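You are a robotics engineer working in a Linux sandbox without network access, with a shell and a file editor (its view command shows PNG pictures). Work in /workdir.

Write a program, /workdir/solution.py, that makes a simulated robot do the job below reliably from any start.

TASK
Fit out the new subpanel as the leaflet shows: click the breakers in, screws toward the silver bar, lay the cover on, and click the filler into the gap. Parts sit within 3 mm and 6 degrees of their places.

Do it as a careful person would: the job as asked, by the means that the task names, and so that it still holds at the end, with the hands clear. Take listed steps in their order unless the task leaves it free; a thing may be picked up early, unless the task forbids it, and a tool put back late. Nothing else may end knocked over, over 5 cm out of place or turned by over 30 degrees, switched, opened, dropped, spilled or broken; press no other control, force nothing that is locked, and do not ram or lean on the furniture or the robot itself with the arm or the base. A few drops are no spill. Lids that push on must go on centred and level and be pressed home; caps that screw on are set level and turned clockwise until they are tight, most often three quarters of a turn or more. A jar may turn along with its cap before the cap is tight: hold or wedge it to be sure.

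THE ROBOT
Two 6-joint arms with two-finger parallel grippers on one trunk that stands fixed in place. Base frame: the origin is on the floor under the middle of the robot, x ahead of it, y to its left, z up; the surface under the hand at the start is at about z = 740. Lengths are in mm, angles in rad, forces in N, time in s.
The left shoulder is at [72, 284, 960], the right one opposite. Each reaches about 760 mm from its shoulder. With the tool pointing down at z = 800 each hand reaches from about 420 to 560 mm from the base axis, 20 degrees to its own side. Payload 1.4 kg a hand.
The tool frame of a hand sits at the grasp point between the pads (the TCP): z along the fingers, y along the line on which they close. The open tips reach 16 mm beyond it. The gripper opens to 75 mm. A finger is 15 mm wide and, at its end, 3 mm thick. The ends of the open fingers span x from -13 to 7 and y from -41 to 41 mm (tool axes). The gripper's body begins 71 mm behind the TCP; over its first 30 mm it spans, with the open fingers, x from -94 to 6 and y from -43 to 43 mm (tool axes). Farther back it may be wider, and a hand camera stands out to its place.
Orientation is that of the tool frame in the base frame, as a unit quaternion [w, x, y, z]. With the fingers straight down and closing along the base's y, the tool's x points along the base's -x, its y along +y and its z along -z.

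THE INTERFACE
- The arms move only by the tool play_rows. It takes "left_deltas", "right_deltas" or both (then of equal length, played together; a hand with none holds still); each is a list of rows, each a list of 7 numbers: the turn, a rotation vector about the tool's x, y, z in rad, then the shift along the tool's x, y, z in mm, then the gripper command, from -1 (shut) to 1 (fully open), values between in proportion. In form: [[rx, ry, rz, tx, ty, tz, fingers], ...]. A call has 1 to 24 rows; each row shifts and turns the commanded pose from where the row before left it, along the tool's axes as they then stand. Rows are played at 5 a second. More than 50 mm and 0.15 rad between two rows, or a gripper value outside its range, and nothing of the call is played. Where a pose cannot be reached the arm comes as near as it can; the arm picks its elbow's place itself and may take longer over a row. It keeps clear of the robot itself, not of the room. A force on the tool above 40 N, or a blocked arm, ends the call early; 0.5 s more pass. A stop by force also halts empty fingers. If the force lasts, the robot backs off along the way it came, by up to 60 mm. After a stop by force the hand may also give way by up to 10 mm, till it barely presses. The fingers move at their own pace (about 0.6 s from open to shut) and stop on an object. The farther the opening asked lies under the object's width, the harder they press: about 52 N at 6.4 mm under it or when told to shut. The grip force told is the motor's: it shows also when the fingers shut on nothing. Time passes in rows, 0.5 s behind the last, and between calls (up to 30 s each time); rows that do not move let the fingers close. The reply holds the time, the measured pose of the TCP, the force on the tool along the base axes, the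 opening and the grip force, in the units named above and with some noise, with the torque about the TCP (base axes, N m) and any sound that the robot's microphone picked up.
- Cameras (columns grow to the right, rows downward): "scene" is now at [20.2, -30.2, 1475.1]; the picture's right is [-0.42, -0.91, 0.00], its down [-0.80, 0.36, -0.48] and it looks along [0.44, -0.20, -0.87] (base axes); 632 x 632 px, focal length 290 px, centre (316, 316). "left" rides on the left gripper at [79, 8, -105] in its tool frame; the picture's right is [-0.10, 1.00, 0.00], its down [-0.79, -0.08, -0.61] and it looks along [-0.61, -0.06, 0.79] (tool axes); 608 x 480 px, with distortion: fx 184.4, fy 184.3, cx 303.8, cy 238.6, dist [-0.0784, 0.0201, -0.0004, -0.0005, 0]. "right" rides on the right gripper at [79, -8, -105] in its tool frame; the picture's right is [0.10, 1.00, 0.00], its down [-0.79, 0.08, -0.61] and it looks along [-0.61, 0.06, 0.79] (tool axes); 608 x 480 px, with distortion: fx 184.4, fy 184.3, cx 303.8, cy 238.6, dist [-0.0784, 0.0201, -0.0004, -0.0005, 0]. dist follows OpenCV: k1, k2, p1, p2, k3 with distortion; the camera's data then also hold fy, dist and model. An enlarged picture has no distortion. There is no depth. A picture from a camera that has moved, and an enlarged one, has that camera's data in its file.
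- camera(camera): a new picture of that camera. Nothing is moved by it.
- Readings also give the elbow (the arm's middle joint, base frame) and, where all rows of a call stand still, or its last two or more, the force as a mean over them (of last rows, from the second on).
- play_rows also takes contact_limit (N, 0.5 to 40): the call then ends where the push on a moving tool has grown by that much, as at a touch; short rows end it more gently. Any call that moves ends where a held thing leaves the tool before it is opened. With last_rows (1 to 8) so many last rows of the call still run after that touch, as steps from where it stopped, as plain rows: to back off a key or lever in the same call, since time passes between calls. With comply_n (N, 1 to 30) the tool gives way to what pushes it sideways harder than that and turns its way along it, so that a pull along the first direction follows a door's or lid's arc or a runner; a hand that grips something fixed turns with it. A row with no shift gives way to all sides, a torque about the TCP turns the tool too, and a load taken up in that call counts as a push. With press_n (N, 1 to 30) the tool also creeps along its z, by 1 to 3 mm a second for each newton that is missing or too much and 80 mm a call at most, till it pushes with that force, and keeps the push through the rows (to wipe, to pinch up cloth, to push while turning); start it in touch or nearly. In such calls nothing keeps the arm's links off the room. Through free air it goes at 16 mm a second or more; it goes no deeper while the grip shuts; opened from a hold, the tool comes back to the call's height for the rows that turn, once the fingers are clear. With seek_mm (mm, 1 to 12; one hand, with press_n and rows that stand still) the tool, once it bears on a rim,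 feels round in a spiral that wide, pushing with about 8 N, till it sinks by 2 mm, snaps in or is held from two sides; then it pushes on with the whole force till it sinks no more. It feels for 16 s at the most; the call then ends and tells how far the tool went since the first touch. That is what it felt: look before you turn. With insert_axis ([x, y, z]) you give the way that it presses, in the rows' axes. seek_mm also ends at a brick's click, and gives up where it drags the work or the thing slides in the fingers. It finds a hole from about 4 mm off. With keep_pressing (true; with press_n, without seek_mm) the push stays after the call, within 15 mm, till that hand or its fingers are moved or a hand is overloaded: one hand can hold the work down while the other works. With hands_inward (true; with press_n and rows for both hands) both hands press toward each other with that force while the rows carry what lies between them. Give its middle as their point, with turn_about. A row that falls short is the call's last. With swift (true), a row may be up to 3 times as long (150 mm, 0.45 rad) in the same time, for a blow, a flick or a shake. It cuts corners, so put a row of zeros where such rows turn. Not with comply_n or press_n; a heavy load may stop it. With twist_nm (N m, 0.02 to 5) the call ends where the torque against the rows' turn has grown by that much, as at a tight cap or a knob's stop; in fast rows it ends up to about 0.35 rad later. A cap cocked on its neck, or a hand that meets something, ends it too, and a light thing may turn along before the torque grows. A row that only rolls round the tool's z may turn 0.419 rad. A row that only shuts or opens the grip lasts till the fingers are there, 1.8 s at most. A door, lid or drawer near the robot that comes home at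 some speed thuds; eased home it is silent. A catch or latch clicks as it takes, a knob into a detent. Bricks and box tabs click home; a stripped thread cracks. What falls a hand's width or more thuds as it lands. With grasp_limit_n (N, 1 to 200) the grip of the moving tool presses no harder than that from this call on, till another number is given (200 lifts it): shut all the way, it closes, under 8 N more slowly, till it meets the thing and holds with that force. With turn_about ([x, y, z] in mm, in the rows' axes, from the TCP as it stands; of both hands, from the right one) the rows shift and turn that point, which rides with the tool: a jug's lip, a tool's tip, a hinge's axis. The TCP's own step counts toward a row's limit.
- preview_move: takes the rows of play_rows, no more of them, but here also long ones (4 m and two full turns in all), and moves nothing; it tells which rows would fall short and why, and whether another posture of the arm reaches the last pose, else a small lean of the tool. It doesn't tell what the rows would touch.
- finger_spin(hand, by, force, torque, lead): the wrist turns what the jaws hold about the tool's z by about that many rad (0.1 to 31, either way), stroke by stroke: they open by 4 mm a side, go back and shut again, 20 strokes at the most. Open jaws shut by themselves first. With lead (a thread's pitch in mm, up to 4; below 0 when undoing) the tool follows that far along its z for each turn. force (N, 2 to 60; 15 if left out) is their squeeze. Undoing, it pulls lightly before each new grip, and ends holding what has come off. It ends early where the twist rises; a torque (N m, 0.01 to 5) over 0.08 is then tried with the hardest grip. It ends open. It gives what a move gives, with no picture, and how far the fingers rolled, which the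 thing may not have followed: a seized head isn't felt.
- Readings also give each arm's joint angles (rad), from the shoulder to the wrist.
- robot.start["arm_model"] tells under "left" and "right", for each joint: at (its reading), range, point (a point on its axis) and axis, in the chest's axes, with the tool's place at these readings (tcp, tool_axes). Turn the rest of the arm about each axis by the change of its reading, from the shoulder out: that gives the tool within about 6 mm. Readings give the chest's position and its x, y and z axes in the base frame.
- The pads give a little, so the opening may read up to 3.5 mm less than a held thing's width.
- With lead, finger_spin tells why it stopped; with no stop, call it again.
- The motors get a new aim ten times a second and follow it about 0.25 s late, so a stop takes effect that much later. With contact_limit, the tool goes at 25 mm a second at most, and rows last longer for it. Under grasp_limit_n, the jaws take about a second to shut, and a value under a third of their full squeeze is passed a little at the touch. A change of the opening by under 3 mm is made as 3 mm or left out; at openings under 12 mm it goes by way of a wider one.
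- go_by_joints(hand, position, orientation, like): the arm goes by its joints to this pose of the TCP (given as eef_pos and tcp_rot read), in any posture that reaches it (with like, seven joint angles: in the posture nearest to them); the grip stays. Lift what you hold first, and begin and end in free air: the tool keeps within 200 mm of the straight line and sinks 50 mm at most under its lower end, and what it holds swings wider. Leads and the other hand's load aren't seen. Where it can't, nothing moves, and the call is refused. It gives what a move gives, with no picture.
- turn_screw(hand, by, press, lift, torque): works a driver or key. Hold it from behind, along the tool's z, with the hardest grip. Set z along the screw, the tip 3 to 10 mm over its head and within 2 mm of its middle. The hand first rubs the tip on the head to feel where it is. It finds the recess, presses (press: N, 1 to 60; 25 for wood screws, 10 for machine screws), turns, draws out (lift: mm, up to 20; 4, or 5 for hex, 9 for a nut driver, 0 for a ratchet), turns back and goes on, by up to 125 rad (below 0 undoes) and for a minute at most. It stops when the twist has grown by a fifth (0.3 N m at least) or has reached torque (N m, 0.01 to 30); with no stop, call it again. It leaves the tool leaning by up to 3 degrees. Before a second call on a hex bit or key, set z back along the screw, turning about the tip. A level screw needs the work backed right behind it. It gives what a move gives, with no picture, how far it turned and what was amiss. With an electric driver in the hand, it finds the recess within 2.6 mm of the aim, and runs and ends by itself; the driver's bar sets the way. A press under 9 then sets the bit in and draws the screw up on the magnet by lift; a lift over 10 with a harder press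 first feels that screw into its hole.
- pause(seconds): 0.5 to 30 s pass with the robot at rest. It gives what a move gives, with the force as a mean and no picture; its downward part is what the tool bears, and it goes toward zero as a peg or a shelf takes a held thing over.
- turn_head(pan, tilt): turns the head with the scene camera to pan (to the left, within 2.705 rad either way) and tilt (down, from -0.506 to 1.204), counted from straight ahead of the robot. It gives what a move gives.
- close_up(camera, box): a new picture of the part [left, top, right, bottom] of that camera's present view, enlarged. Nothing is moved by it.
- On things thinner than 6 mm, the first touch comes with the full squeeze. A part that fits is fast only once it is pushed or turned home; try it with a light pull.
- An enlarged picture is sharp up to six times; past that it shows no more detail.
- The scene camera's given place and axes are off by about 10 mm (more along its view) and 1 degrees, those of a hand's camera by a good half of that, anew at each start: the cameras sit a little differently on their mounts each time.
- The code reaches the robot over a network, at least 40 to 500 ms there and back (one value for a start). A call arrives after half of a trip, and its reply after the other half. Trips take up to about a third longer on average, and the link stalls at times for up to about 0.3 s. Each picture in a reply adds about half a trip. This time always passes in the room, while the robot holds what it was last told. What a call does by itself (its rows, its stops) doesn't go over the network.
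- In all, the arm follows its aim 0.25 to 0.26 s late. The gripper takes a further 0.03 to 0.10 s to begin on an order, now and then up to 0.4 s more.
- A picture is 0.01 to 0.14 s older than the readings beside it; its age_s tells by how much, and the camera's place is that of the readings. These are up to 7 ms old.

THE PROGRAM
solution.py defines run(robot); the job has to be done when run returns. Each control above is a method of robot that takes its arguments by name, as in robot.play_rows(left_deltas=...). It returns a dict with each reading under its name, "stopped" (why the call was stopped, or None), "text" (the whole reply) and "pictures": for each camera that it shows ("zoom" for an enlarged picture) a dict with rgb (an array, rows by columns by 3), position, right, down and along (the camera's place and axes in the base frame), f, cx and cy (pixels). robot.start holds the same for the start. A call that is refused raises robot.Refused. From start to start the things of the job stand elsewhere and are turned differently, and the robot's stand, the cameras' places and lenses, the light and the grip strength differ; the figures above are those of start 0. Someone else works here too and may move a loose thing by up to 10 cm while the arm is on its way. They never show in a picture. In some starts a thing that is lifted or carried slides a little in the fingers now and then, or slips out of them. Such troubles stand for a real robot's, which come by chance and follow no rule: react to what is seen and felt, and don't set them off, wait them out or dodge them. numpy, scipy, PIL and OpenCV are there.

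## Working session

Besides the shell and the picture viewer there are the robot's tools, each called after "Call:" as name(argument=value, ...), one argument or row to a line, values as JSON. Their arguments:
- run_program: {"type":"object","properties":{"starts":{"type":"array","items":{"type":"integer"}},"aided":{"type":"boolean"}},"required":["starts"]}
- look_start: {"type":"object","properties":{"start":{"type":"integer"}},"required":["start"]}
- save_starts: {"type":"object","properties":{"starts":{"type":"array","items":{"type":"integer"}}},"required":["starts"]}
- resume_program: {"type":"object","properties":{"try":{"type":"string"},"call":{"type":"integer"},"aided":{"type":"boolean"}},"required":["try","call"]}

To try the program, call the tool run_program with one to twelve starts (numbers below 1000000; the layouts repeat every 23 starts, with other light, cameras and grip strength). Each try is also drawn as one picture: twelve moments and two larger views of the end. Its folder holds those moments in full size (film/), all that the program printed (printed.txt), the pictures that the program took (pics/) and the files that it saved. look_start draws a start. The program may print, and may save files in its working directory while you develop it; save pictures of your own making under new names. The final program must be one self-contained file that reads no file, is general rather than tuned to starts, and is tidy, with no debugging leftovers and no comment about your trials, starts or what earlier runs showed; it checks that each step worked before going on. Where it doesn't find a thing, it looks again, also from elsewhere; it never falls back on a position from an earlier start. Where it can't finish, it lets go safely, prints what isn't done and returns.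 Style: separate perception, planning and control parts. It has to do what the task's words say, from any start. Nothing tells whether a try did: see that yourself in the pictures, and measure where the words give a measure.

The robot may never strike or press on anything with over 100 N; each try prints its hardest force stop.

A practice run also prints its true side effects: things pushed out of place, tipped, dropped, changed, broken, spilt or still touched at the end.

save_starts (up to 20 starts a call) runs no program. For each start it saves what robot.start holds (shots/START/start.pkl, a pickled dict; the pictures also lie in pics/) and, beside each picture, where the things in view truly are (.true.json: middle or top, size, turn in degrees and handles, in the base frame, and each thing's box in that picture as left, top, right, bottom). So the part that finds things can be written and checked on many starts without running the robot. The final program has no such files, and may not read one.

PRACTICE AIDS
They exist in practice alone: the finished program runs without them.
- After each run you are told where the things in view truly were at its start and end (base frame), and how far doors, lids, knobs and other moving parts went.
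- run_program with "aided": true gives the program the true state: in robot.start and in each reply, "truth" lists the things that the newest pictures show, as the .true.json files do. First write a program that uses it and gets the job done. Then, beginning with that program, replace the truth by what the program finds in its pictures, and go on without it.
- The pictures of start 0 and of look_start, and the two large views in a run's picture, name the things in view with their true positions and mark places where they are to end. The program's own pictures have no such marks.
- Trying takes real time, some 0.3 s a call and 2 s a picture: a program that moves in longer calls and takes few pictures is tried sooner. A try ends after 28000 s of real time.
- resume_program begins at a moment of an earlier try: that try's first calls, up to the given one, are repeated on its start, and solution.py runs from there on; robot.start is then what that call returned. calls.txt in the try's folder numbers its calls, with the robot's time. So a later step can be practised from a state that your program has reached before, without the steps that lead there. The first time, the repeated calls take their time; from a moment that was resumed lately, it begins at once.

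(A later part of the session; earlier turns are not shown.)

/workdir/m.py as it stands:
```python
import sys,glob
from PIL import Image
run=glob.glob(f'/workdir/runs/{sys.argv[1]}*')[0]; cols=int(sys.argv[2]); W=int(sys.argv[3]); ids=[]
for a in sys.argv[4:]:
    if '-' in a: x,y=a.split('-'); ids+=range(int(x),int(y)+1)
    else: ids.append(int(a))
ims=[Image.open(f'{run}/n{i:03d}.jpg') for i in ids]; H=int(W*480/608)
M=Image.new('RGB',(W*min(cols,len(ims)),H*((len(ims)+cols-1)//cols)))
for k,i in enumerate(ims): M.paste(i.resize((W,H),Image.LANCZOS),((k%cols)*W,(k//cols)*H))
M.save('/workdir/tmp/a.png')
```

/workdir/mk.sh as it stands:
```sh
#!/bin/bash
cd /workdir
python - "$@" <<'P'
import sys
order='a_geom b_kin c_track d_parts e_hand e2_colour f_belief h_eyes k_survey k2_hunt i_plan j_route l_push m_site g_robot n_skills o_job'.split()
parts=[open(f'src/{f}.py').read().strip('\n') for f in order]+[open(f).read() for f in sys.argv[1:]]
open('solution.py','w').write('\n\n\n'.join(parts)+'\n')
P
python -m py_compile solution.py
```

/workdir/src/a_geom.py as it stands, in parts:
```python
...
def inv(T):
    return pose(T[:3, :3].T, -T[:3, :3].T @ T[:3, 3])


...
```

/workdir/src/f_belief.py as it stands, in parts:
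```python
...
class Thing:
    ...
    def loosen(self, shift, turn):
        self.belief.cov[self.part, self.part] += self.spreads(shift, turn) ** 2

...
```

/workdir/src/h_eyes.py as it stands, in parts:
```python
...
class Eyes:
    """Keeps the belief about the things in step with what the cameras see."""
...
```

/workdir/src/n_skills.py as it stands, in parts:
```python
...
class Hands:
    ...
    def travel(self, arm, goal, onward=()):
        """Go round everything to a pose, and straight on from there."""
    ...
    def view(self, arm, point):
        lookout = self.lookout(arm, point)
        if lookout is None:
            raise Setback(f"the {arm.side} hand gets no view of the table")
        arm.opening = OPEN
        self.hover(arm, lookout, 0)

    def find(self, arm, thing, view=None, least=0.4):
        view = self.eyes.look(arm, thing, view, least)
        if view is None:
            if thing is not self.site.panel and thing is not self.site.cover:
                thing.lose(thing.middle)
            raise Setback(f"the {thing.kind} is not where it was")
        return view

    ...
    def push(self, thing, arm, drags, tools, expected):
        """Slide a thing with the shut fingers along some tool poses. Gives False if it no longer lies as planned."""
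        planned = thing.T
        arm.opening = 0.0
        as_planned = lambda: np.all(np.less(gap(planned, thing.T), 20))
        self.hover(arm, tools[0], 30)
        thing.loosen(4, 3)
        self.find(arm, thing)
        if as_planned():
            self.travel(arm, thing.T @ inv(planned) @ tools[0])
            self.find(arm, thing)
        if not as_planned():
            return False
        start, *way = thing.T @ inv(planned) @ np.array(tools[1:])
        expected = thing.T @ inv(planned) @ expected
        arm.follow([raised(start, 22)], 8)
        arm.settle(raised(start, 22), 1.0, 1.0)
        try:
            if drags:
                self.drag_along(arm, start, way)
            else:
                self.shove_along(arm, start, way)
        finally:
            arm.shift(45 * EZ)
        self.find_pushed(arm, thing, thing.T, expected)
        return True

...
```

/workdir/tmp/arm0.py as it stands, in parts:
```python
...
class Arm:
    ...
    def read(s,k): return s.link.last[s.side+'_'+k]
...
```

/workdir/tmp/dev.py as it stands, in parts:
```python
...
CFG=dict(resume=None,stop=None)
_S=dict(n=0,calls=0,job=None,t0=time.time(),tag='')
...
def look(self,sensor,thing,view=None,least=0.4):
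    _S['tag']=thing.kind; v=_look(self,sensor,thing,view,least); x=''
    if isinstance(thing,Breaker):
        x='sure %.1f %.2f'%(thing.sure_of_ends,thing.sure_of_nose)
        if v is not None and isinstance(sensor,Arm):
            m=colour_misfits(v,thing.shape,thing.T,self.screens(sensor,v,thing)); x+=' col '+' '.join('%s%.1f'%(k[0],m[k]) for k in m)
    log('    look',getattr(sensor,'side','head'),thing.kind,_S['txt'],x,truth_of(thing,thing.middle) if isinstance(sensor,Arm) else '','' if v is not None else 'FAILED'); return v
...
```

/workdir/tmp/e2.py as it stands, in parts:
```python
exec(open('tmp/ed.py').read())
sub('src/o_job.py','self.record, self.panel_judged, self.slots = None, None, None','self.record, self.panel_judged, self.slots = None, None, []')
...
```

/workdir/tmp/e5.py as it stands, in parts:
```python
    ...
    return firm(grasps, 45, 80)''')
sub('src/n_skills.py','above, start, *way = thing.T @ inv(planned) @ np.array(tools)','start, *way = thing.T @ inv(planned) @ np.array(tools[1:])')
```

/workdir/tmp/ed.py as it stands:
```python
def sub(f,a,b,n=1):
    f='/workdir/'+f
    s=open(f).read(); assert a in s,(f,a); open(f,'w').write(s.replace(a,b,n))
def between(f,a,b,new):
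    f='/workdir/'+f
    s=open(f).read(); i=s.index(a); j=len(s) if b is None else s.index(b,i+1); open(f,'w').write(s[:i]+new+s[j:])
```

```bash
cd /workdir && : > tmp/cfg.py && ./mk.sh tmp/dev.py tmp/cfg.py && sed -n 75,123p src/h_eyes.py
```

```text
            best = poses[Edges(view, shape, fit.T, 0, solids).ratings(poses).argmax()]
            fit = max(fit, refine(best, (3, 2)), key=lambda f: f.merit)
        return fit

    def look(self, sensor, thing, view=None, least=0.4):
        """Find a resting thing near where it is expected. Gives the picture, or None if it is not there."""
        if view is None:
            view = self.shoot(sensor, thing.corners, 20 + 2.5 * self.doubt(sensor, thing))
        solids = self.screens(sensor, view, thing)
        slides = np.arange(-30, 30.1, 0.75) if thing.kind == "panel" else ()
        for last in (False, True):
            H, spread = self.belief.relation(sensor, thing, RESTING)
            fit = self.best_fit(view, thing.shape, thing.T, spread, thing.middle, solids, slides)
            if last or fit.merit < 0.2 or not thing.reconsider(view, fit, solids):
                break
        if fit.merit < least:
            return None
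        self.belief.absorb(H, spread, fit.step, fit.information)
        sensor.aim(view)
        thing.examine(view, self.screens(sensor, view, thing))
        return view

    def choose(self, arm, thing, finds):
        """Of some (worth, pose) finds at one spot, put a thing at the one that a hand's camera bears out best."""
        view = self.shoot(arm, apply(finds[0][1], thing.shape.corners), 45)
        solids, totals = self.screens(arm, view, thing), []
        for worth, T in finds:
            thing.put(T, 8, 5, astray=True)
            spread = self.belief.relation(arm, thing, RESTING)[1]
            fit = self.best_fit(view, thing.shape, T, spread, thing.middle, solids)
            totals.append(worth + fit.merit + fit.found)
        T = finds[int(np.argmax(totals))][1]
        level = levelled(thing.shape, T)
        thing.put(T if level is None else level, 8, 5, astray=level is None)
        thing.forget()
        return view if max(totals) > 2.0 else None

    def look_in_hand(self, arm, view=None, doubt=1.0):
        """Find how the load sits between the fingers."""
        shape = arm.load.shape
        if view is None:
            view = self.shoot(arm, apply(arm.pose() @ arm.hold, shape.corners), 15)
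        spread = freedom((2 * doubt, 0.4, 2 * doubt), (1, 3 * doubt, 1), view.tool[:3, :3])
        fit = self.best_fit(view, shape, view.tool @ arm.hold, spread, apply(view.tool, PAD),
                            self.screens(arm, view, arm.load))
        if fit.merit < 0.35:
            return None
        arm.hold = inv(view.tool) @ fit.T
        return view
```

Call:
run_program(
  starts=[66],
)

```text
start 66: the program ran to its end; ended at 1379 s after 1163 calls; force stops 0; side effects: none; picture: runs/083_start66/film.png
truly, at the start (base frame, mm): new subpanel middle [422.0, -210.0, 774.0], turned -3.0 degrees; subpanel cover middle [741.0, 186.0, 750.0], turned -62.0 degrees; double breaker middle [515.0, 233.0, 765.0], turned -148.0 degrees; twenty amp breaker middle [331.0, 217.0, 752.0], turned 84.0 degrees; fifteen amp breaker middle [566.0, -423.0, 752.0], turned 124.0 degrees; ground fault breaker middle [285.0, -35.0, 752.0], turned 13.0 degrees; twenty amp breaker middle [406.0, 14.0, 752.0], turned -50.0 degrees; fifteen amp breaker middle [505.0, -394.0, 752.0], turned 3.0 degrees; fifteen amp breaker middle [597.0, -554.0, 752.0], turned 140.0 degrees; twenty amp breaker middle [293.0, -502.0, 752.0], turned -77.0 degrees; filler plate middle [412.0, -589.0, 750.0], turned 138.0 degrees
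truly, at the end (base frame, mm): new subpanel middle [422.0, -210.0, 774.0], turned -3.0 degrees; subpanel cover middle [421.0, -211.0, 810.0], turned -3.0 degrees; double breaker middle [321.0, -190.0, 794.0], turned -3.0 degrees; twenty amp breaker middle [435.0, -196.0, 794.0], turned -3.0 degrees; fifteen amp breaker middle [384.0, -193.0, 794.0], turned -3.0 degrees; ground fault breaker middle [410.0, -195.0, 794.0], turned -3.0 degrees; twenty amp breaker middle [359.0, -192.0, 794.0], turned -3.0 degrees; fifteen amp breaker middle [486.0, -198.0, 794.0], turned -3.0 degrees; fifteen amp breaker middle [511.0, -200.0, 794.0], turned -3.0 degrees; twenty amp breaker middle [537.0, -201.0, 794.0], turned -3.0 degrees; filler plate middle [460.0, -198.0, 821.0], turned -3.0 degrees
[61] Setback: the twenty slipped out of the fingers
[278] Setback: the fifteen slipped out of the fingers
[787] Setback: the twenty slipped out of the fingers
[1163] The subpanel is fitted out.
[1163] FINISHED real 949
```

```bash
cd /workdir && cp tmp/final_v4.py solution.py && d=$(ls -d runs/*_start66 | tail -1) && echo $d && awk '/STEP lay_cover/{p=1} /STEP fit_filler/{p=0} p' $d/log.txt | grep -v "bear\|feel\|look head \(leaf\|fill\|panel\)" | cut -c1-170 | head -50
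```

```text
runs/083_start66
[971 1159] STEP lay_cover real 798
[982 1166]     look head cover #147 sc 0.69 least 0.69 merit 0.69 moved [ 0.   0.  -0.1] 0.1deg   
[982 1166]   survey [('lea', [818, -244]), ('pan', [421, -209]), ('cov', [745, 191]), ('fil', [412, -589])]
[982 1166]   drag left cover [744.6 191.  750.6] -> [617.6 218.5 750.6] at [ 0.1 -2.1 29.8]
[987 1179]     look left cover #148 sc 0.45 least 0.45 merit 0.43 moved [-4.5 -5.6 -5.5] 0.5deg   
[989 1180]     look left cover #149 sc 0.51 least 0.51 merit 0.50 moved [-0.8 -0.8 -1.3] 0.2deg   
[1024 1215]     look left cover #150 sc 0.71 least 0.71 merit 0.71 moved [-26.3   6.7  -2.1] 0.3deg   
[1024 1215]   pushed to [614.5 215.8 750.6] -63
[1024 1215]   pick left cover N-33/108 [614.5 215.8 750.6]
[1027 1220]     look left cover #151 sc 0.73 least 0.73 merit 0.72 moved [-0.5 -0.6 -3.7] 0.3deg   
[1030 1223]     look left cover #152 sc 0.66 least 0.66 merit 0.66 moved [-1.2 -0.4 -0.3] 0.4deg   
[1038 1231]     opening 0 -> 47.9 [-2.1, 0.3, 4.1]
[1040 1232]     inhand #153 sc 0.62 least 0.62 merit 0.59 moved [0.7 0.9 0.3] 1.0deg off nominal [-0.2 -0.9  0.5] [ 0.8  0.2 -0.7] 
[1040 1232]   set_down left [360.   67.9 750.6] [0. 0. 1.]
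[1041 1236]     path end error 8.6 mm 1.8 deg left [624.9 226.2 814.1] [523.8  99.5 853. ] [515.6 101.2 851.1] 12 [0.41, 0.67, 1.48, 0.5, 1.47, -0.28] []
[1044 1239]     inhand #154 sc 0.60 least 0.60 merit 0.58 moved [-0.2 -0.2 -4.3] 0.8deg off nominal [-2.7 -0.7 -3. ] [0.5 0.5 0.1] 
[1052 1248]     opening 64 -> 63.9 [0.5, -0.4, 0.2]
[1054 1250]     look left cover #155 sc 0.66 least 0.66 merit 0.66 moved [-0.8 -1.4 -0.1] 0.7deg   
[1054 1250]   pick right cover N+0/150 [363.4  65.  750.6]
[1061 1266]     look right cover #156 sc 0.74 least 0.74 merit 0.74 moved [0.2 3.5 0.9] 0.6deg   
[1065 1270]     look right cover #157 sc 0.70 least 0.70 merit 0.68 moved [-1.4  1.9  1.5] 0.6deg   
[1071 1276]     opening 0 -> 48.3 [-2.4, -2.8, 0.8]
[1073 1277]     inhand #158 sc 0.69 least 0.69 merit 0.69 moved [ 0.3  0.2 -0. ] 0.3deg off nominal [ 0.3 -0.2 -0.1] [ 0.1  0.  -0.3] 
[1073 1277]   install right cover N+0/150
[1076 1282]     look right panel #159 sc 0.76 least 0.76 merit 0.76 moved [-2.7  0.3 -0.5] 0.2deg   
[1077 1282]     inhand #160 sc 0.70 least 0.70 merit 0.70 moved [-0.  0.  0.] 0.1deg off nominal [ 0.3 -0.2 -0. ] [ 0.2  0.  -0.3] 
[1083 1288]     look right panel #161 sc 0.79 least 0.79 merit 0.79 moved [ 0.3 -0.3  0.1] 0.2deg   
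[1083 1288]     inhand #162 sc 0.71 least 0.71 merit 0.71 moved [ 0. -0. -0.] 0.0deg off nominal [ 0.3 -0.2 -0. ] [ 0.2  0.1 -0.3] 
[1083 1288]     rel [-0.9  0.5 37.2] [-0.1 -0.2 -0.3]
[1090 1294]     look right panel #163 sc 0.76 least 0.76 merit 0.76 moved [ 0.2  0.3 -0.4] 0.1deg   
[1090 1294]     inhand #164 sc 0.71 least 0.71 merit 0.71 moved [-0.1  0.2  0. ] 0.1deg off nominal [ 0.2 -0.4  0. ] [ 0.1  0.1 -0.2] 
[1090 1294]     rel [-0.4 -0.  18.2] [-0.1 -0.   0.1]
[1097 1301]     lowered [ 0.4  0.6 -1.2] [-0.1 -0.2  0.3] F [5.2, 1.2, 7.3]
[1099 1304]     opening 64 -> 64.3 [0.1, -0.4, 0.2]
```

```bash
cd /workdir && python m.py 083_start66 3 520 148 149 150 && grep -h -A2 "  drag \|  push " runs/0[6-8]*/log.txt | grep "look" | awk '{for(i=1;i<=NF;i++) if($i=="merit") print $5,$(i+1)}' | sort | awk '{a[$1]=a[$1]" "$2} END{for(k in a) print k, substr(a[k],1,150)}'
```

```text
panel  0.64 0.66 0.68 0.68 0.69 0.69 0.70 0.70 0.70 0.71 0.71 0.71 0.72 0.72 0.72 0.72 0.72 0.73 0.74 0.75 0.75 0.76
twenty  0.49 0.56 0.65 0.66
filler  0.61 0.62 0.66 0.70 0.70 0.72
fifteen  0.62 0.64 0.74 0.79
cover  0.43 0.45 0.45 0.45 0.47 0.49 0.50 0.50 0.50 0.51 0.52 0.52 0.52 0.52 0.52 0.53 0.53 0.54 0.54 0.54 0.54 0.55 0.55 0.56 0.56 0.56 0.56 0.56 0.57 0.57
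```

View /workdir/tmp/a.png

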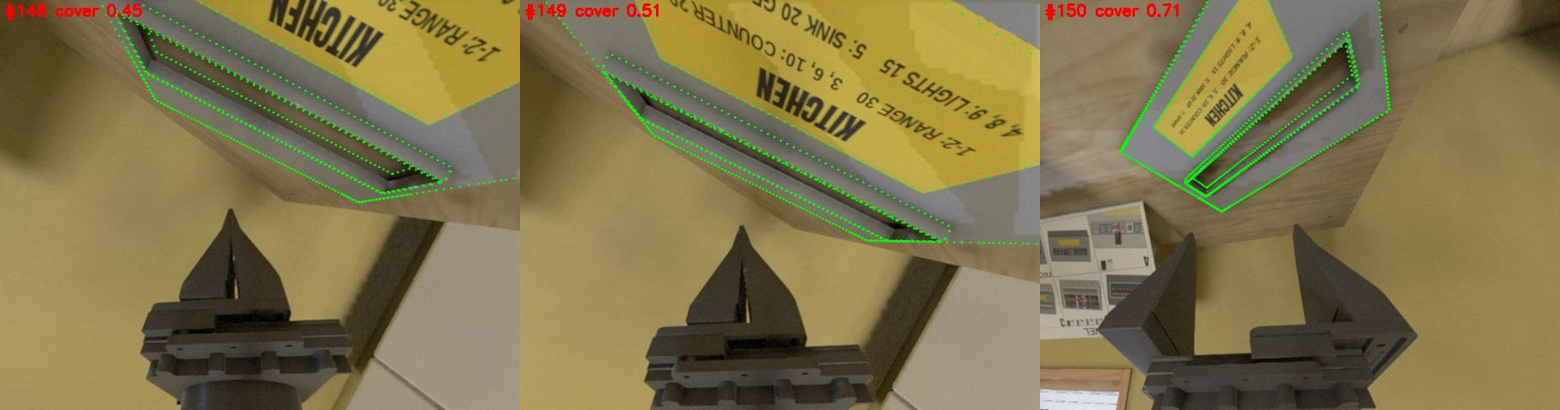

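```bash
cd /workdir && python - <<'P'
exec(open('tmp/ed.py').read())
sub('src/n_skills.py','''        thing.loosen(4, 3)
        self.find(arm, thing)
        if as_planned():
            self.travel(arm, thing.T @ inv(planned) @ tools[0])
            self.find(arm, thing)
''','''        thing.loosen(4, 3)
        if self.eyes.look(arm, thing) is None:
            self.view(arm, thing.middle)  # A grazing view may show it too poorly, so look again from above.
            self.find(arm, thing)
            arm.opening = 0.0
        if as_planned():
            self.travel(arm, thing.T @ inv(planned) @ tools[0])
            self.find(arm, thing, least=0.3)
''')
P
cat > tmp/cfg66.py <<'P'
CFG['resume']='083_start66/ck_lay_cover.pkl'
_l2=Eyes.look
def look2(self,sensor,thing,view=None,least=0.4):
    if thing.kind=='cover' and isinstance(sensor,Arm) and not _S.get('forced'):
        _S['forced']=1; least=0.99
    return _l2(self,sensor,thing,view,least)
Eyes.look=look2
P
./mk.sh tmp/dev.py tmp/cfg66.py; sed -n 970,972p runs/083_start66/calls.txt
```

```text
970 1157.3 s play_rows
971 1159.3 s play_rows
972 1162.5 s play_rows
```

Call:
resume_program(
  try="083_start66",
  call=971,
)

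```text
start 66: the program ran to its end; ended at 1438 s after 238 calls; force stops 0; side effects: none; picture: runs/084_start66/film.png
truly, at the start (base frame, mm): new subpanel middle [422.0, -210.0, 774.0], turned -3.0 degrees; subpanel cover middle [741.0, 186.0, 750.0], turned -62.0 degrees; double breaker middle [515.0, 233.0, 765.0], turned -148.0 degrees; twenty amp breaker middle [331.0, 217.0, 752.0], turned 84.0 degrees; fifteen amp breaker middle [566.0, -423.0, 752.0], turned 124.0 degrees; ground fault breaker middle [285.0, -35.0, 752.0], turned 13.0 degrees; twenty amp breaker middle [406.0, 14.0, 752.0], turned -50.0 degrees; fifteen amp breaker middle [505.0, -394.0, 752.0], turned 3.0 degrees; fifteen amp breaker middle [597.0, -554.0, 752.0], turned 140.0 degrees; twenty amp breaker middle [293.0, -502.0, 752.0], turned -77.0 degrees; filler plate middle [412.0, -589.0, 750.0], turned 138.0 degrees
truly, at the end (base frame, mm): new subpanel middle [422.0, -210.0, 774.0], turned -3.0 degrees; subpanel cover middle [421.0, -209.0, 810.0], turned -3.0 degrees; double breaker middle [321.0, -190.0, 794.0], turned -3.0 degrees; twenty amp breaker middle [435.0, -196.0, 794.0], turned -3.0 degrees; fifteen amp breaker middle [384.0, -193.0, 794.0], turned -3.0 degrees; ground fault breaker middle [410.0, -195.0, 794.0], turned -3.0 degrees; twenty amp breaker middle [359.0, -192.0, 794.0], turned -3.0 degrees; fifteen amp breaker middle [486.0, -198.0, 794.0], turned -3.0 degrees; fifteen amp breaker middle [511.0, -200.0, 794.0], turned -3.0 degrees; twenty amp breaker middle [537.0, -201.0, 794.0], turned -3.0 degrees; filler plate middle [459.0, -196.0, 821.0], turned -3.0 degrees
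[1209] The subpanel is fitted out.
[1209] FINISHED real 837
```

```bash
cd /workdir && cp tmp/final_v4.py solution.py && d=$(ls -d runs/*_start66 | tail -1) && echo $d && grep -v "bear\|feel\|look head" $d/log.txt | cut -c1-150 | head -14
```

```text
runs/084_start66
[971 1159] STEP lay_cover real 616
[982 1166]   survey [('lea', [818, -244]), ('pan', [421, -209]), ('cov', [745, 191]), ('fil', [412, -589])]
[982 1166]   drag left cover [744.5 191.1 750.6] -> [617.6 218.5 750.7] at [ 0.1 -2.1 29.8]
[987 1179]     look left cover #1 sc 0.44 least 0.44 merit 0.41 moved [-4.7 -5.1 -6.6] 0.5deg   FAILED
[989 1182]     look left cover #2 sc 0.64 least 0.64 merit 0.63 moved [-3.  -1.3 -4.5] 0.4deg   
[991 1186]     look left cover #3 sc 0.45 least 0.45 merit 0.43 moved [-2.7 -4.7 -3.5] 0.2deg   
[1028 1223]     look left cover #4 sc 0.72 least 0.72 merit 0.72 moved [-26.1   6.   -2.2] 0.2deg   
[1028 1223]   pushed to [615.2 216.7 750.7] -63
[1028 1223]   pick left cover N-33/108 [615.2 216.7 750.7]
[1030 1227]     look left cover #5 sc 0.74 least 0.74 merit 0.73 moved [-0.4  1.1 -3.5] 0.2deg   
[1033 1230]     look left cover #6 sc 0.67 least 0.67 merit 0.66 moved [-1.4 -2.5 -0.2] 0.3deg   
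[1041 1238]     opening 0 -> 47.9 [5.6, 0.7, 2.9]
[1043 1239]     inhand #7 sc 0.62 least 0.62 merit 0.59 moved [0.1 2.  0.1] 1.0deg off nominal [-1.5 -0.8  1.1] [ 0.6  0.4 -0.7] 
[1043 1239]   set_down left [360.  112.9 750.6] [0. 0. 1.]
```

```bash
cd /workdir && ./mk.sh && cp solution.py tmp/final_v5.py && awk 'length>120{print FILENAME": "FNR}' solution.py; diff tmp/final_v4.py solution.py
```

```text
2540c2540,2543
<         self.find(arm, thing)
---
>         if self.eyes.look(arm, thing) is None:
>             self.view(arm, thing.middle)  # A grazing view may show it too poorly, so look again from above.
>             self.find(arm, thing)
>             arm.opening = 0.0
2543c2546
<             self.find(arm, thing)
---
>             self.find(arm, thing, least=0.3)
```

Call:
run_program(
  starts=[89,92,94,95,96,98,99,100,80,85,86,88],
)

```text
start 89: the program ran to its end; ended at 1657 s after 1193 calls; force stops 0; side effects: none; picture: runs/085_start89/film.png
truly, at the start (base frame, mm): new subpanel middle [422.0, -210.0, 774.0], turned -3.0 degrees; subpanel cover middle [741.0, 186.0, 750.0], turned -62.0 degrees; double breaker middle [515.0, 233.0, 765.0], turned -148.0 degrees; twenty amp breaker middle [331.0, 217.0, 752.0], turned 84.0 degrees; fifteen amp breaker middle [566.0, -423.0, 752.0], turned 124.0 degrees; ground fault breaker middle [285.0, -35.0, 752.0], turned 13.0 degrees; twenty amp breaker middle [406.0, 14.0, 752.0], turned -50.0 degrees; fifteen amp breaker middle [505.0, -394.0, 752.0], turned 3.0 degrees; fifteen amp breaker middle [597.0, -554.0, 752.0], turned 140.0 degrees; twenty amp breaker middle [293.0, -502.0, 752.0], turned -77.0 degrees; filler plate middle [412.0, -589.0, 750.0], turned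 138.0 degrees
truly, at the end (base frame, mm): new subpanel middle [422.0, -210.0, 774.0], turned -3.0 degrees; subpanel cover middle [423.0, -210.0, 810.0], turned -3.0 degrees; double breaker middle [321.0, -190.0, 794.0], turned -3.0 degrees; twenty amp breaker middle [536.0, -201.0, 794.0], turned -2.0 degrees; fifteen amp breaker middle [384.0, -193.0, 794.0], turned -3.0 degrees; ground fault breaker middle [410.0, -195.0, 794.0], turned -3.0 degrees; twenty amp breaker middle [359.0, -192.0, 794.0], turned -3.0 degrees; fifteen amp breaker middle [486.0, -198.0, 794.0], turned -3.0 degrees; fifteen amp breaker middle [511.0, -200.0, 794.0], turned -3.0 degrees; twenty amp breaker middle [435.0, -196.0, 794.0], turned -3.0 degrees; filler plate middle [462.0, -197.0, 821.0], turned 177.0 degrees
Setback: the twenty slipped out of the fingers
Setback: the cover slipped out of the fingers
The subpanel is fitted out.

start 92: the program ran to its end; ended at 1462 s after 1071 calls; force stops 0; side effects: none; picture: runs/085_start92/film.png
truly, at the start (base frame, mm): new subpanel middle [429.0, -278.0, 774.0], turned -6.0 degrees; subpanel cover middle [726.0, 78.0, 750.0], turned -5.0 degrees; double breaker middle [486.0, 134.0, 765.0], turned -97.0 degrees; twenty amp breaker middle [328.0, 104.0, 752.0], turned -103.0 degrees; fifteen amp breaker middle [582.0, -536.0, 752.0], turned 64.0 degrees; ground fault breaker middle [473.0, -8.0, 752.0], turned -87.0 degrees; twenty amp breaker middle [332.0, -65.0, 752.0], turned -158.0 degrees; fifteen amp breaker middle [617.0, -704.0, 752.0], turned -145.0 degrees; fifteen amp breaker middle [427.0, -566.0, 752.0], turned 78.0 degrees; twenty amp breaker middle [281.0, -635.0, 752.0], turned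 -108.0 degrees; filler plate middle [483.0, -796.0, 750.0], turned -177.0 degrees
truly, at the end (base frame, mm): new subpanel middle [429.0, -277.0, 774.0], turned -6.0 degrees; subpanel cover middle [428.0, -278.0, 810.0], turned -6.0 degrees; double breaker middle [329.0, -251.0, 794.0], turned -6.0 degrees; twenty amp breaker middle [544.0, -275.0, 794.0], turned -6.0 degrees; fifteen amp breaker middle [493.0, -270.0, 794.0], turned -6.0 degrees; ground fault breaker middle [418.0, -261.0, 794.0], turned -6.0 degrees; twenty amp breaker middle [367.0, -256.0, 794.0], turned -6.0 degrees; fifteen amp breaker middle [392.0, -258.0, 794.0], turned -6.0 degrees; fifteen amp breaker middle [519.0, -272.0, 794.0], turned -6.0 degrees; twenty amp breaker middle [443.0, -264.0, 794.0], turned -6.0 degrees; filler plate middle [467.0, -267.0, 821.0], turned -6.0 degrees
The subpanel is fitted out.

start 94: the program ran to its end; ended at 1460 s after 1046 calls; force stops 0; side effects: none; picture: runs/085_start94/film.png
truly, at the start (base frame, mm): new subpanel middle [395.0, -198.0, 774.0], turned -173.0 degrees; subpanel cover middle [684.0, 155.0, 750.0], turned 110.0 degrees; double breaker middle [447.0, 268.0, 765.0], turned -82.0 degrees; twenty amp breaker middle [284.0, 142.0, 752.0], turned -113.0 degrees; fifteen amp breaker middle [304.0, -455.0, 752.0], turned 151.0 degrees; ground fault breaker middle [339.0, -3.0, 752.0], turned 79.0 degrees; twenty amp breaker middle [423.0, 143.0, 752.0], turned -67.0 degrees; fifteen amp breaker middle [587.0, -576.0, 752.0], turned 104.0 degrees; fifteen amp breaker middle [550.0, -378.0, 752.0], turned -137.0 degrees; twenty amp breaker middle [449.0, -430.0, 752.0], turned 177.0 degrees; filler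 plate middle [410.0, -597.0, 750.0], turned -142.0 degrees
truly, at the end (base frame, mm): new subpanel middle [395.0, -198.0, 774.0], turned -173.0 degrees; subpanel cover middle [395.0, -198.0, 810.0], turned -173.0 degrees; double breaker middle [498.0, -201.0, 794.0], turned -174.0 degrees; twenty amp breaker middle [460.0, -206.0, 794.0], turned -173.0 degrees; fifteen amp breaker middle [334.0, -221.0, 794.0], turned -173.0 degrees; ground fault breaker middle [410.0, -212.0, 794.0], turned -173.0 degrees; twenty amp breaker middle [384.0, -215.0, 794.0], turned -173.0 degrees; fifteen amp breaker middle [435.0, -209.0, 794.0], turned -173.0 degrees; fifteen amp breaker middle [309.0, -224.0, 794.0], turned -173.0 degrees; twenty amp breaker middle [283.0, -227.0, 794.0], turned -173.0 degrees; filler plate middle [359.0, -218.0, 821.0], turned -173.0 degrees
Setback: the filler is not where it was
The subpanel is fitted out.

start 95: the program ran to its end; ended at 1747 s after 1111 calls; force stops 0; side effects: none; picture: runs/085_start95/film.png
truly, at the start (base frame, mm): new subpanel middle [591.0, -60.0, 774.0], turned -94.0 degrees; subpanel cover middle [789.0, 340.0, 750.0], turned 135.0 degrees; double breaker middle [403.0, 407.0, 765.0], turned -145.0 degrees; twenty amp breaker middle [534.0, 179.0, 752.0], turned -164.0 degrees; fifteen amp breaker middle [479.0, -284.0, 752.0], turned -146.0 degrees; ground fault breaker middle [316.0, 184.0, 752.0], turned 0.0 degrees; twenty amp breaker middle [470.0, 300.0, 752.0], turned -44.0 degrees; fifteen amp breaker middle [389.0, -416.0, 752.0], turned 133.0 degrees; fifteen amp breaker middle [535.0, -531.0, 752.0], turned 35.0 degrees; twenty amp breaker middle [611.0, -347.0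, 752.0], turned 118.0 degrees; filler plate middle [433.0, -569.0, 750.0], turned -52.0 degrees
truly, at the end (base frame, mm): new subpanel middle [479.0, -49.0, 774.0], turned -94.0 degrees; subpanel cover middle [480.0, -50.0, 810.0], turned -94.0 degrees; double breaker middle [501.0, 51.0, 794.0], turned -94.0 degrees; twenty amp breaker middle [494.0, -63.0, 794.0], turned -94.0 degrees; fifteen amp breaker middle [490.0, -114.0, 794.0], turned -94.0 degrees; ground fault breaker middle [495.0, -38.0, 794.0], turned -95.0 degrees; twenty amp breaker middle [487.0, -164.0, 794.0], turned -95.0 degrees; fifteen amp breaker middle [497.0, -12.0, 794.0], turned -94.0 degrees; fifteen amp breaker middle [489.0, -139.0, 794.0], turned -95.0 degrees; twenty amp breaker middle [499.0, 13.0, 794.0], turned -95.0 degrees; filler plate middle [493.0, -89.0, 821.0], turned 86.0 degrees
The subpanel is fitted out.

start 96: the program ran to its end; ended at 1636 s after 1198 calls; force stops 0; side effects: none; picture: runs/085_start96/film.png
truly, at the start (base frame, mm): new subpanel middle [553.0, -74.0, 774.0], turned -93.0 degrees; subpanel cover middle [735.0, 283.0, 750.0], turned -174.0 degrees; double breaker middle [397.0, 377.0, 765.0], turned -70.0 degrees; twenty amp breaker middle [334.0, 98.0, 752.0], turned 165.0 degrees; fifteen amp breaker middle [342.0, -543.0, 752.0], turned -13.0 degrees; ground fault breaker middle [426.0, 248.0, 778.0], turned -103.0 degrees; twenty amp breaker middle [348.0, -6.0, 752.0], turned 159.0 degrees; fifteen amp breaker middle [587.0, -591.0, 752.0], turned -82.0 degrees; fifteen amp breaker middle [382.0, -368.0, 752.0], turned 34.0 degrees; twenty amp breaker middle [292.0, -137.0, 752.0], turned -115.0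 degrees; filler plate middle [626.0, -475.0, 750.0], turned 73.0 degrees
truly, at the end (base frame, mm): new subpanel middle [420.0, -102.0, 774.0], turned -93.0 degrees; subpanel cover middle [420.0, -103.0, 810.0], turned -93.0 degrees; double breaker middle [440.0, -1.0, 794.0], turned -93.0 degrees; twenty amp breaker middle [428.0, -217.0, 794.0], turned -93.0 degrees; fifteen amp breaker middle [431.0, -166.0, 794.0], turned -93.0 degrees; ground fault breaker middle [435.0, -90.0, 794.0], turned -93.0 degrees; twenty amp breaker middle [438.0, -39.0, 794.0], turned -93.0 degrees; fifteen amp breaker middle [437.0, -65.0, 794.0], turned -93.0 degrees; fifteen amp breaker middle [430.0, -191.0, 794.0], turned -93.0 degrees; twenty amp breaker middle [434.0, -115.0, 794.0], turned -93.0 degrees; filler plate middle [432.0, -142.0, 821.0], turned 86.0 degrees
Setback: the twenty is not where it was
Setback: the twenty slipped out of the fingers
Setback: the fifteen slipped out of the fingers
The subpanel is fitted out.

start 98: the program ran to its end; ended at 1533 s after 1232 calls; force stops 0; side effects: none; picture: runs/085_start98/film.png
truly, at the start (base frame, mm): new subpanel middle [578.0, -34.0, 774.0], turned -88.0 degrees; subpanel cover middle [782.0, 345.0, 750.0], turned 74.0 degrees; double breaker middle [423.0, 402.0, 765.0], turned -14.0 degrees; twenty amp breaker middle [354.0, 190.0, 752.0], turned 37.0 degrees; fifteen amp breaker middle [331.0, -514.0, 752.0], turned 53.0 degrees; ground fault breaker middle [386.0, 9.0, 752.0], turned -140.0 degrees; twenty amp breaker middle [551.0, 308.0, 752.0], turned 69.0 degrees; fifteen amp breaker middle [640.0, -264.0, 752.0], turned -76.0 degrees; fifteen amp breaker middle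 [353.0, -98.0, 752.0], turned 36.0 degrees; twenty amp breaker middle [501.0, -249.0, 752.0], turned -74.0 degrees; filler plate middle [629.0, -439.0, 750.0], turned -76.0 degrees
truly, at the end (base frame, mm): new subpanel middle [420.0, -34.0, 774.0], turned -88.0 degrees; subpanel cover middle [420.0, -33.0, 810.0], turned -88.0 degrees; double breaker middle [431.0, 68.0, 794.0], turned -88.0 degrees; twenty amp breaker middle [435.0, -46.0, 794.0], turned -88.0 degrees; fifteen amp breaker middle [438.0, -123.0, 794.0], turned -88.0 degrees; ground fault breaker middle [434.0, -21.0, 794.0], turned -87.0 degrees; twenty amp breaker middle [432.0, 30.0, 794.0], turned -87.0 degrees; fifteen amp breaker middle [433.0, 4.0, 794.0], turned -87.0 degrees; fifteen amp breaker middle [437.0, -97.0, 794.0], turned -88.0 degrees; twenty amp breaker middle [439.0, -148.0, 794.0], turned -88.0 degrees; filler plate middle [437.0, -71.0, 821.0], turned 93.0 degrees
The subpanel is fitted out.

start 99: the program ran to its end; ended at 1475 s after 1233 calls; force stops 1, the hardest at 40 N; side effects: none; picture: runs/085_start99/film.png
truly, at the start (base frame, mm): new subpanel middle [543.0, -116.0, 774.0], turned 86.0 degrees; subpanel cover middle [681.0, 338.0, 750.0], turned 84.0 degrees; double breaker middle [466.0, 394.0, 765.0], turned -154.0 degrees; twenty amp breaker middle [341.0, 253.0, 752.0], turned 168.0 degrees; fifteen amp breaker middle [681.0, -438.0, 752.0], turned 18.0 degrees; ground fault breaker middle [471.0, 147.0, 752.0], turned 8.0 degrees; twenty amp breaker middle [341.0, -12.0, 752.0], turned 64.0 degrees; fifteen amp breaker middle [373.0, -556.0, 752.0], turned 24.0 degrees; fifteen amp breaker middle [439.0, -421.0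, 752.0], turned 29.0 degrees; twenty amp breaker middle [303.0, -316.0, 752.0], turned 93.0 degrees; filler plate middle [543.0, -316.0, 750.0], turned 89.0 degrees
truly, at the end (base frame, mm): new subpanel middle [543.0, -117.0, 774.0], turned 86.0 degrees; subpanel cover middle [542.0, -118.0, 810.0], turned 86.0 degrees; double breaker middle [521.0, -217.0, 794.0], turned 86.0 degrees; twenty amp breaker middle [536.0, -2.0, 794.0], turned 86.0 degrees; fifteen amp breaker middle [525.0, -154.0, 794.0], turned 86.0 degrees; ground fault breaker middle [527.0, -129.0, 794.0], turned 86.0 degrees; twenty amp breaker middle [523.0, -179.0, 794.0], turned 85.0 degrees; fifteen amp breaker middle [534.0, -27.0, 794.0], turned 86.0 degrees; fifteen amp breaker middle [532.0, -53.0, 794.0], turned 86.0 degrees; twenty amp breaker middle [529.0, -103.0, 794.0], turned 86.0 degrees; filler plate middle [529.0, -79.0, 821.0], turned -93.0 degrees
Setback: the left arm was held up
The subpanel is fitted out.

start 100: the program ran to its end; ended at 1893 s after 1305 calls; force stops 0; side effects: none; picture: runs/085_start100/film.png
truly, at the start (base frame, mm): new subpanel middle [370.0, -201.0, 774.0], turned 5.0 degrees; subpanel cover middle [737.0, 116.0, 750.0], turned 117.0 degrees; double breaker middle [504.0, 211.0, 765.0], turned 52.0 degrees; twenty amp breaker middle [461.0, -16.0, 752.0], turned -45.0 degrees; fifteen amp breaker middle [482.0, -383.0, 752.0], turned 178.0 degrees; ground fault breaker middle [470.0, 60.0, 752.0], turned -21.0 degrees; twenty amp breaker middle [602.0, -258.0, 752.0], turned -110.0 degrees; fifteen amp breaker middle [449.0, -513.0, 752.0], turned -41.0 degrees; fifteen amp breaker middle [297.0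, -602.0, 752.0], turned 172.0 degrees; twenty amp breaker middle [367.0, -375.0, 752.0], turned 125.0 degrees; filler plate middle [553.0, -729.0, 750.0], turned -21.0 degrees
truly, at the end (base frame, mm): new subpanel middle [370.0, -201.0, 774.0], turned 5.0 degrees; subpanel cover middle [371.0, -201.0, 810.0], turned 5.0 degrees; double breaker middle [267.0, -195.0, 794.0], turned 5.0 degrees; twenty amp breaker middle [381.0, -185.0, 794.0], turned 5.0 degrees; fifteen amp breaker middle [330.0, -190.0, 794.0], turned 5.0 degrees; ground fault breaker middle [356.0, -188.0, 794.0], turned 5.0 degrees; twenty amp breaker middle [305.0, -192.0, 794.0], turned 5.0 degrees; fifteen amp breaker middle [431.0, -181.0, 794.0], turned 5.0 degrees; fifteen amp breaker middle [457.0, -179.0, 794.0], turned 5.0 degrees; twenty amp breaker middle [482.0, -176.0, 794.0], turned 5.0 degrees; filler plate middle [407.0, -183.0, 821.0], turned -175.0 degrees
Setback: the twenty slipped out of the fingers
Setback: the ground fault slipped out of the fingers
Setback: the ground fault slipped out of the fingers
Setback: the fingers do not come down on what they are to drag
Setback: the fingers do not come down on what they are to drag
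The subpanel is fitted out.

start 80: the program ran to its end; ended at 1423 s after 1122 calls; force stops 0; side effects: none; picture: runs/085_start80/film.png
truly, at the start (base frame, mm): new subpanel middle [492.0, -245.0, 774.0], turned 170.0 degrees; subpanel cover middle [743.0, 167.0, 750.0], turned 23.0 degrees; double breaker middle [407.0, 291.0, 765.0], turned 123.0 degrees; twenty amp breaker middle [427.0, -65.0, 752.0], turned -137.0 degrees; fifteen amp breaker middle [668.0, -593.0, 752.0], turned 111.0 degrees; ground fault breaker middle [412.0, 56.0, 752.0], turned -80.0 degrees; twenty amp breaker middle [292.0, 46.0, 752.0], turned -135.0 degrees; fifteen amp breaker middle [348.0, -469.0, 752.0], turned 131.0 degrees; fifteen amp breaker middle [457.0, -522.0, 752.0], turned 111.0 degrees; twenty amp breaker middle [581.0, -451.0, 752.0], turned -9.0 degrees; filler plate middle [554.0, -683.0, 750.0], turned -59.0 degrees
truly, at the end (base frame, mm): new subpanel middle [492.0, -245.0, 774.0], turned 170.0 degrees; subpanel cover middle [491.0, -245.0, 810.0], turned 170.0 degrees; double breaker middle [590.0, -277.0, 794.0], turned 170.0 degrees; twenty amp breaker middle [477.0, -258.0, 794.0], turned 170.0 degrees; fifteen amp breaker middle [402.0, -245.0, 794.0], turned 170.0 degrees; ground fault breaker middle [502.0, -262.0, 794.0], turned 170.0 degrees; twenty amp breaker middle [552.0, -271.0, 794.0], turned 170.0 degrees; fifteen amp breaker middle [427.0, -249.0, 794.0], turned 170.0 degrees; fifteen amp breaker middle [527.0, -266.0, 794.0], turned 170.0 degrees; twenty amp breaker middle [377.0, -240.0, 794.0], turned 170.0 degrees; filler plate middle [451.0, -254.0, 821.0], turned -9.0 degrees
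Setback: the fifteen is not where it was
The subpanel is fitted out.

start 85: the program ran to its end; ended at 1544 s after 1279 calls; force stops 0; side effects: none; picture: runs/085_start85/film.png
truly, at the start (base frame, mm): new subpanel middle [588.0, -19.0, 774.0], turned -91.0 degrees; subpanel cover middle [798.0, 340.0, 750.0], turned -80.0 degrees; double breaker middle [400.0, 401.0, 765.0], turned 4.0 degrees; twenty amp breaker middle [423.0, 292.0, 752.0], turned -57.0 degrees; fifteen amp breaker middle [656.0, -512.0, 752.0], turned -64.0 degrees; ground fault breaker middle [395.0, 153.0, 752.0], turned -122.0 degrees; twenty amp breaker middle [412.0, -8.0, 752.0], turned -147.0 degrees; fifteen amp breaker middle [343.0, -269.0, 752.0], turned -2.0 degrees; fifteen amp breaker middle [499.0, -269.0, 752.0], turned -177.0 degrees; twenty amp breaker middle [409.0, -439.0, 752.0], turned -161.0 degrees; filler plate middle [536.0, -545.0, 750.0], turned 0.0 degrees
truly, at the end (base frame, mm): new subpanel middle [460.0, -17.0, 774.0], turned -91.0 degrees; subpanel cover middle [460.0, -17.0, 810.0], turned -91.0 degrees; double breaker middle [476.0, 85.0, 794.0], turned -90.0 degrees; twenty amp breaker middle [476.0, 47.0, 794.0], turned -91.0 degrees; fifteen amp breaker middle [474.0, -80.0, 794.0], turned -90.0 degrees; ground fault breaker middle [475.0, -4.0, 794.0], turned -91.0 degrees; twenty amp breaker middle [473.0, -131.0, 794.0], turned -91.0 degrees; fifteen amp breaker middle [475.0, 21.0, 794.0], turned -91.0 degrees; fifteen amp breaker middle [474.0, -106.0, 794.0], turned -91.0 degrees; twenty amp breaker middle [475.0, -29.0, 794.0], turned -91.0 degrees; filler plate middle [474.0, -56.0, 821.0], turned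 89.0 degrees
Setback: the fifteen slipped out of the fingers
Setback: the twenty slipped out of the fingers
The subpanel is fitted out.

start 86: the program ran to its end; ended at 1636 s after 1286 calls; force stops 0; side effects: none; picture: runs/085_start86/film.png
truly, at the start (base frame, mm): new subpanel middle [610.0, -65.0, 774.0], turned -89.0 degrees; subpanel cover middle [806.0, 343.0, 750.0], turned 177.0 degrees; double breaker middle [457.0, 426.0, 765.0], turned 148.0 degrees; twenty amp breaker middle [429.0, 194.0, 778.0], turned -92.0 degrees; fifteen amp breaker middle [423.0, -267.0, 752.0], turned -95.0 degrees; ground fault breaker middle [542.0, 295.0, 752.0], turned -94.0 degrees; twenty amp breaker middle [289.0, 162.0, 752.0], turned -157.0 degrees; fifteen amp breaker middle [298.0, -353.0, 752.0], turned -33.0 degrees; fifteen amp breaker middle [665.0, -387.0, 752.0], turned -180.0 degrees; twenty amp breaker middle [406.0, -93.0, 752.0], turned -64.0 degrees; filler plate middle [479.0, -385.0, 750.0], turned 1.0 degrees
truly, at the end (base frame, mm): new subpanel middle [470.0, -83.0, 774.0], turned -89.0 degrees; subpanel cover middle [470.0, -83.0, 811.0], turned -89.0 degrees; double breaker middle [484.0, 19.0, 794.0], turned -89.0 degrees; twenty amp breaker middle [485.0, -95.0, 794.0], turned -90.0 degrees; fifteen amp breaker middle [485.0, -44.0, 794.0], turned -89.0 degrees; ground fault breaker middle [485.0, -70.0, 794.0], turned -90.0 degrees; twenty amp breaker middle [486.0, -197.0, 795.0], turned -90.0 degrees; fifteen amp breaker middle [486.0, -171.0, 793.0], turned -90.0 degrees; fifteen amp breaker middle [486.0, -146.0, 794.0], turned -90.0 degrees; twenty amp breaker middle [484.0, -19.0, 794.0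], turned -90.0 degrees; filler plate middle [485.0, -121.0, 821.0], turned 91.0 degrees
Setback: the twenty is not where it was
The subpanel is fitted out.

start 88: the program ran to its end; ended at 1471 s after 1156 calls; force stops 0; side effects: none; picture: runs/085_start88/film.png
truly, at the start (base frame, mm): new subpanel middle [601.0, -44.0, 774.0], turned -91.0 degrees; subpanel cover middle [799.0, 345.0, 750.0], turned -116.0 degrees; double breaker middle [531.0, 361.0, 765.0], turned -57.0 degrees; twenty amp breaker middle [409.0, 117.0, 752.0], turned -136.0 degrees; fifteen amp breaker middle [375.0, -504.0, 752.0], turned -5.0 degrees; ground fault breaker middle [536.0, 227.0, 752.0], turned 71.0 degrees; twenty amp breaker middle [320.0, 249.0, 752.0], turned 147.0 degrees; fifteen amp breaker middle [574.0, -272.0, 752.0], turned 54.0 degrees; fifteen amp breaker middle [313.0, -319.0, 752.0], turned 13.0 degrees; twenty amp breaker middle [495.0, -317.0, 778.0], turned 178.0 degrees; filler plate middle [505.0, -407.0, 750.0], turned -149.0 degrees
truly, at the end (base frame, mm): new subpanel middle [474.0, -38.0, 774.0], turned -91.0 degrees; subpanel cover middle [474.0, -37.0, 810.0], turned -91.0 degrees; double breaker middle [490.0, 63.0, 794.0], turned -90.0 degrees; twenty amp breaker middle [489.0, -51.0, 794.0], turned -92.0 degrees; fifteen amp breaker middle [488.0, -102.0, 794.0], turned -91.0 degrees; ground fault breaker middle [489.0, -25.0, 794.0], turned -91.0 degrees; twenty amp breaker middle [487.0, -152.0, 794.0], turned -91.0 degrees; fifteen amp breaker middle [488.0, -127.0, 794.0], turned -91.0 degrees; fifteen amp breaker middle [489.0, 0.0, 794.0], turned -91.0 degrees; twenty amp breaker middle [490.0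, 25.0, 794.0], turned -91.0 degrees; filler plate middle [488.0, -75.0, 821.0], turned 89.0 degrees
The subpanel is fitted out.
```

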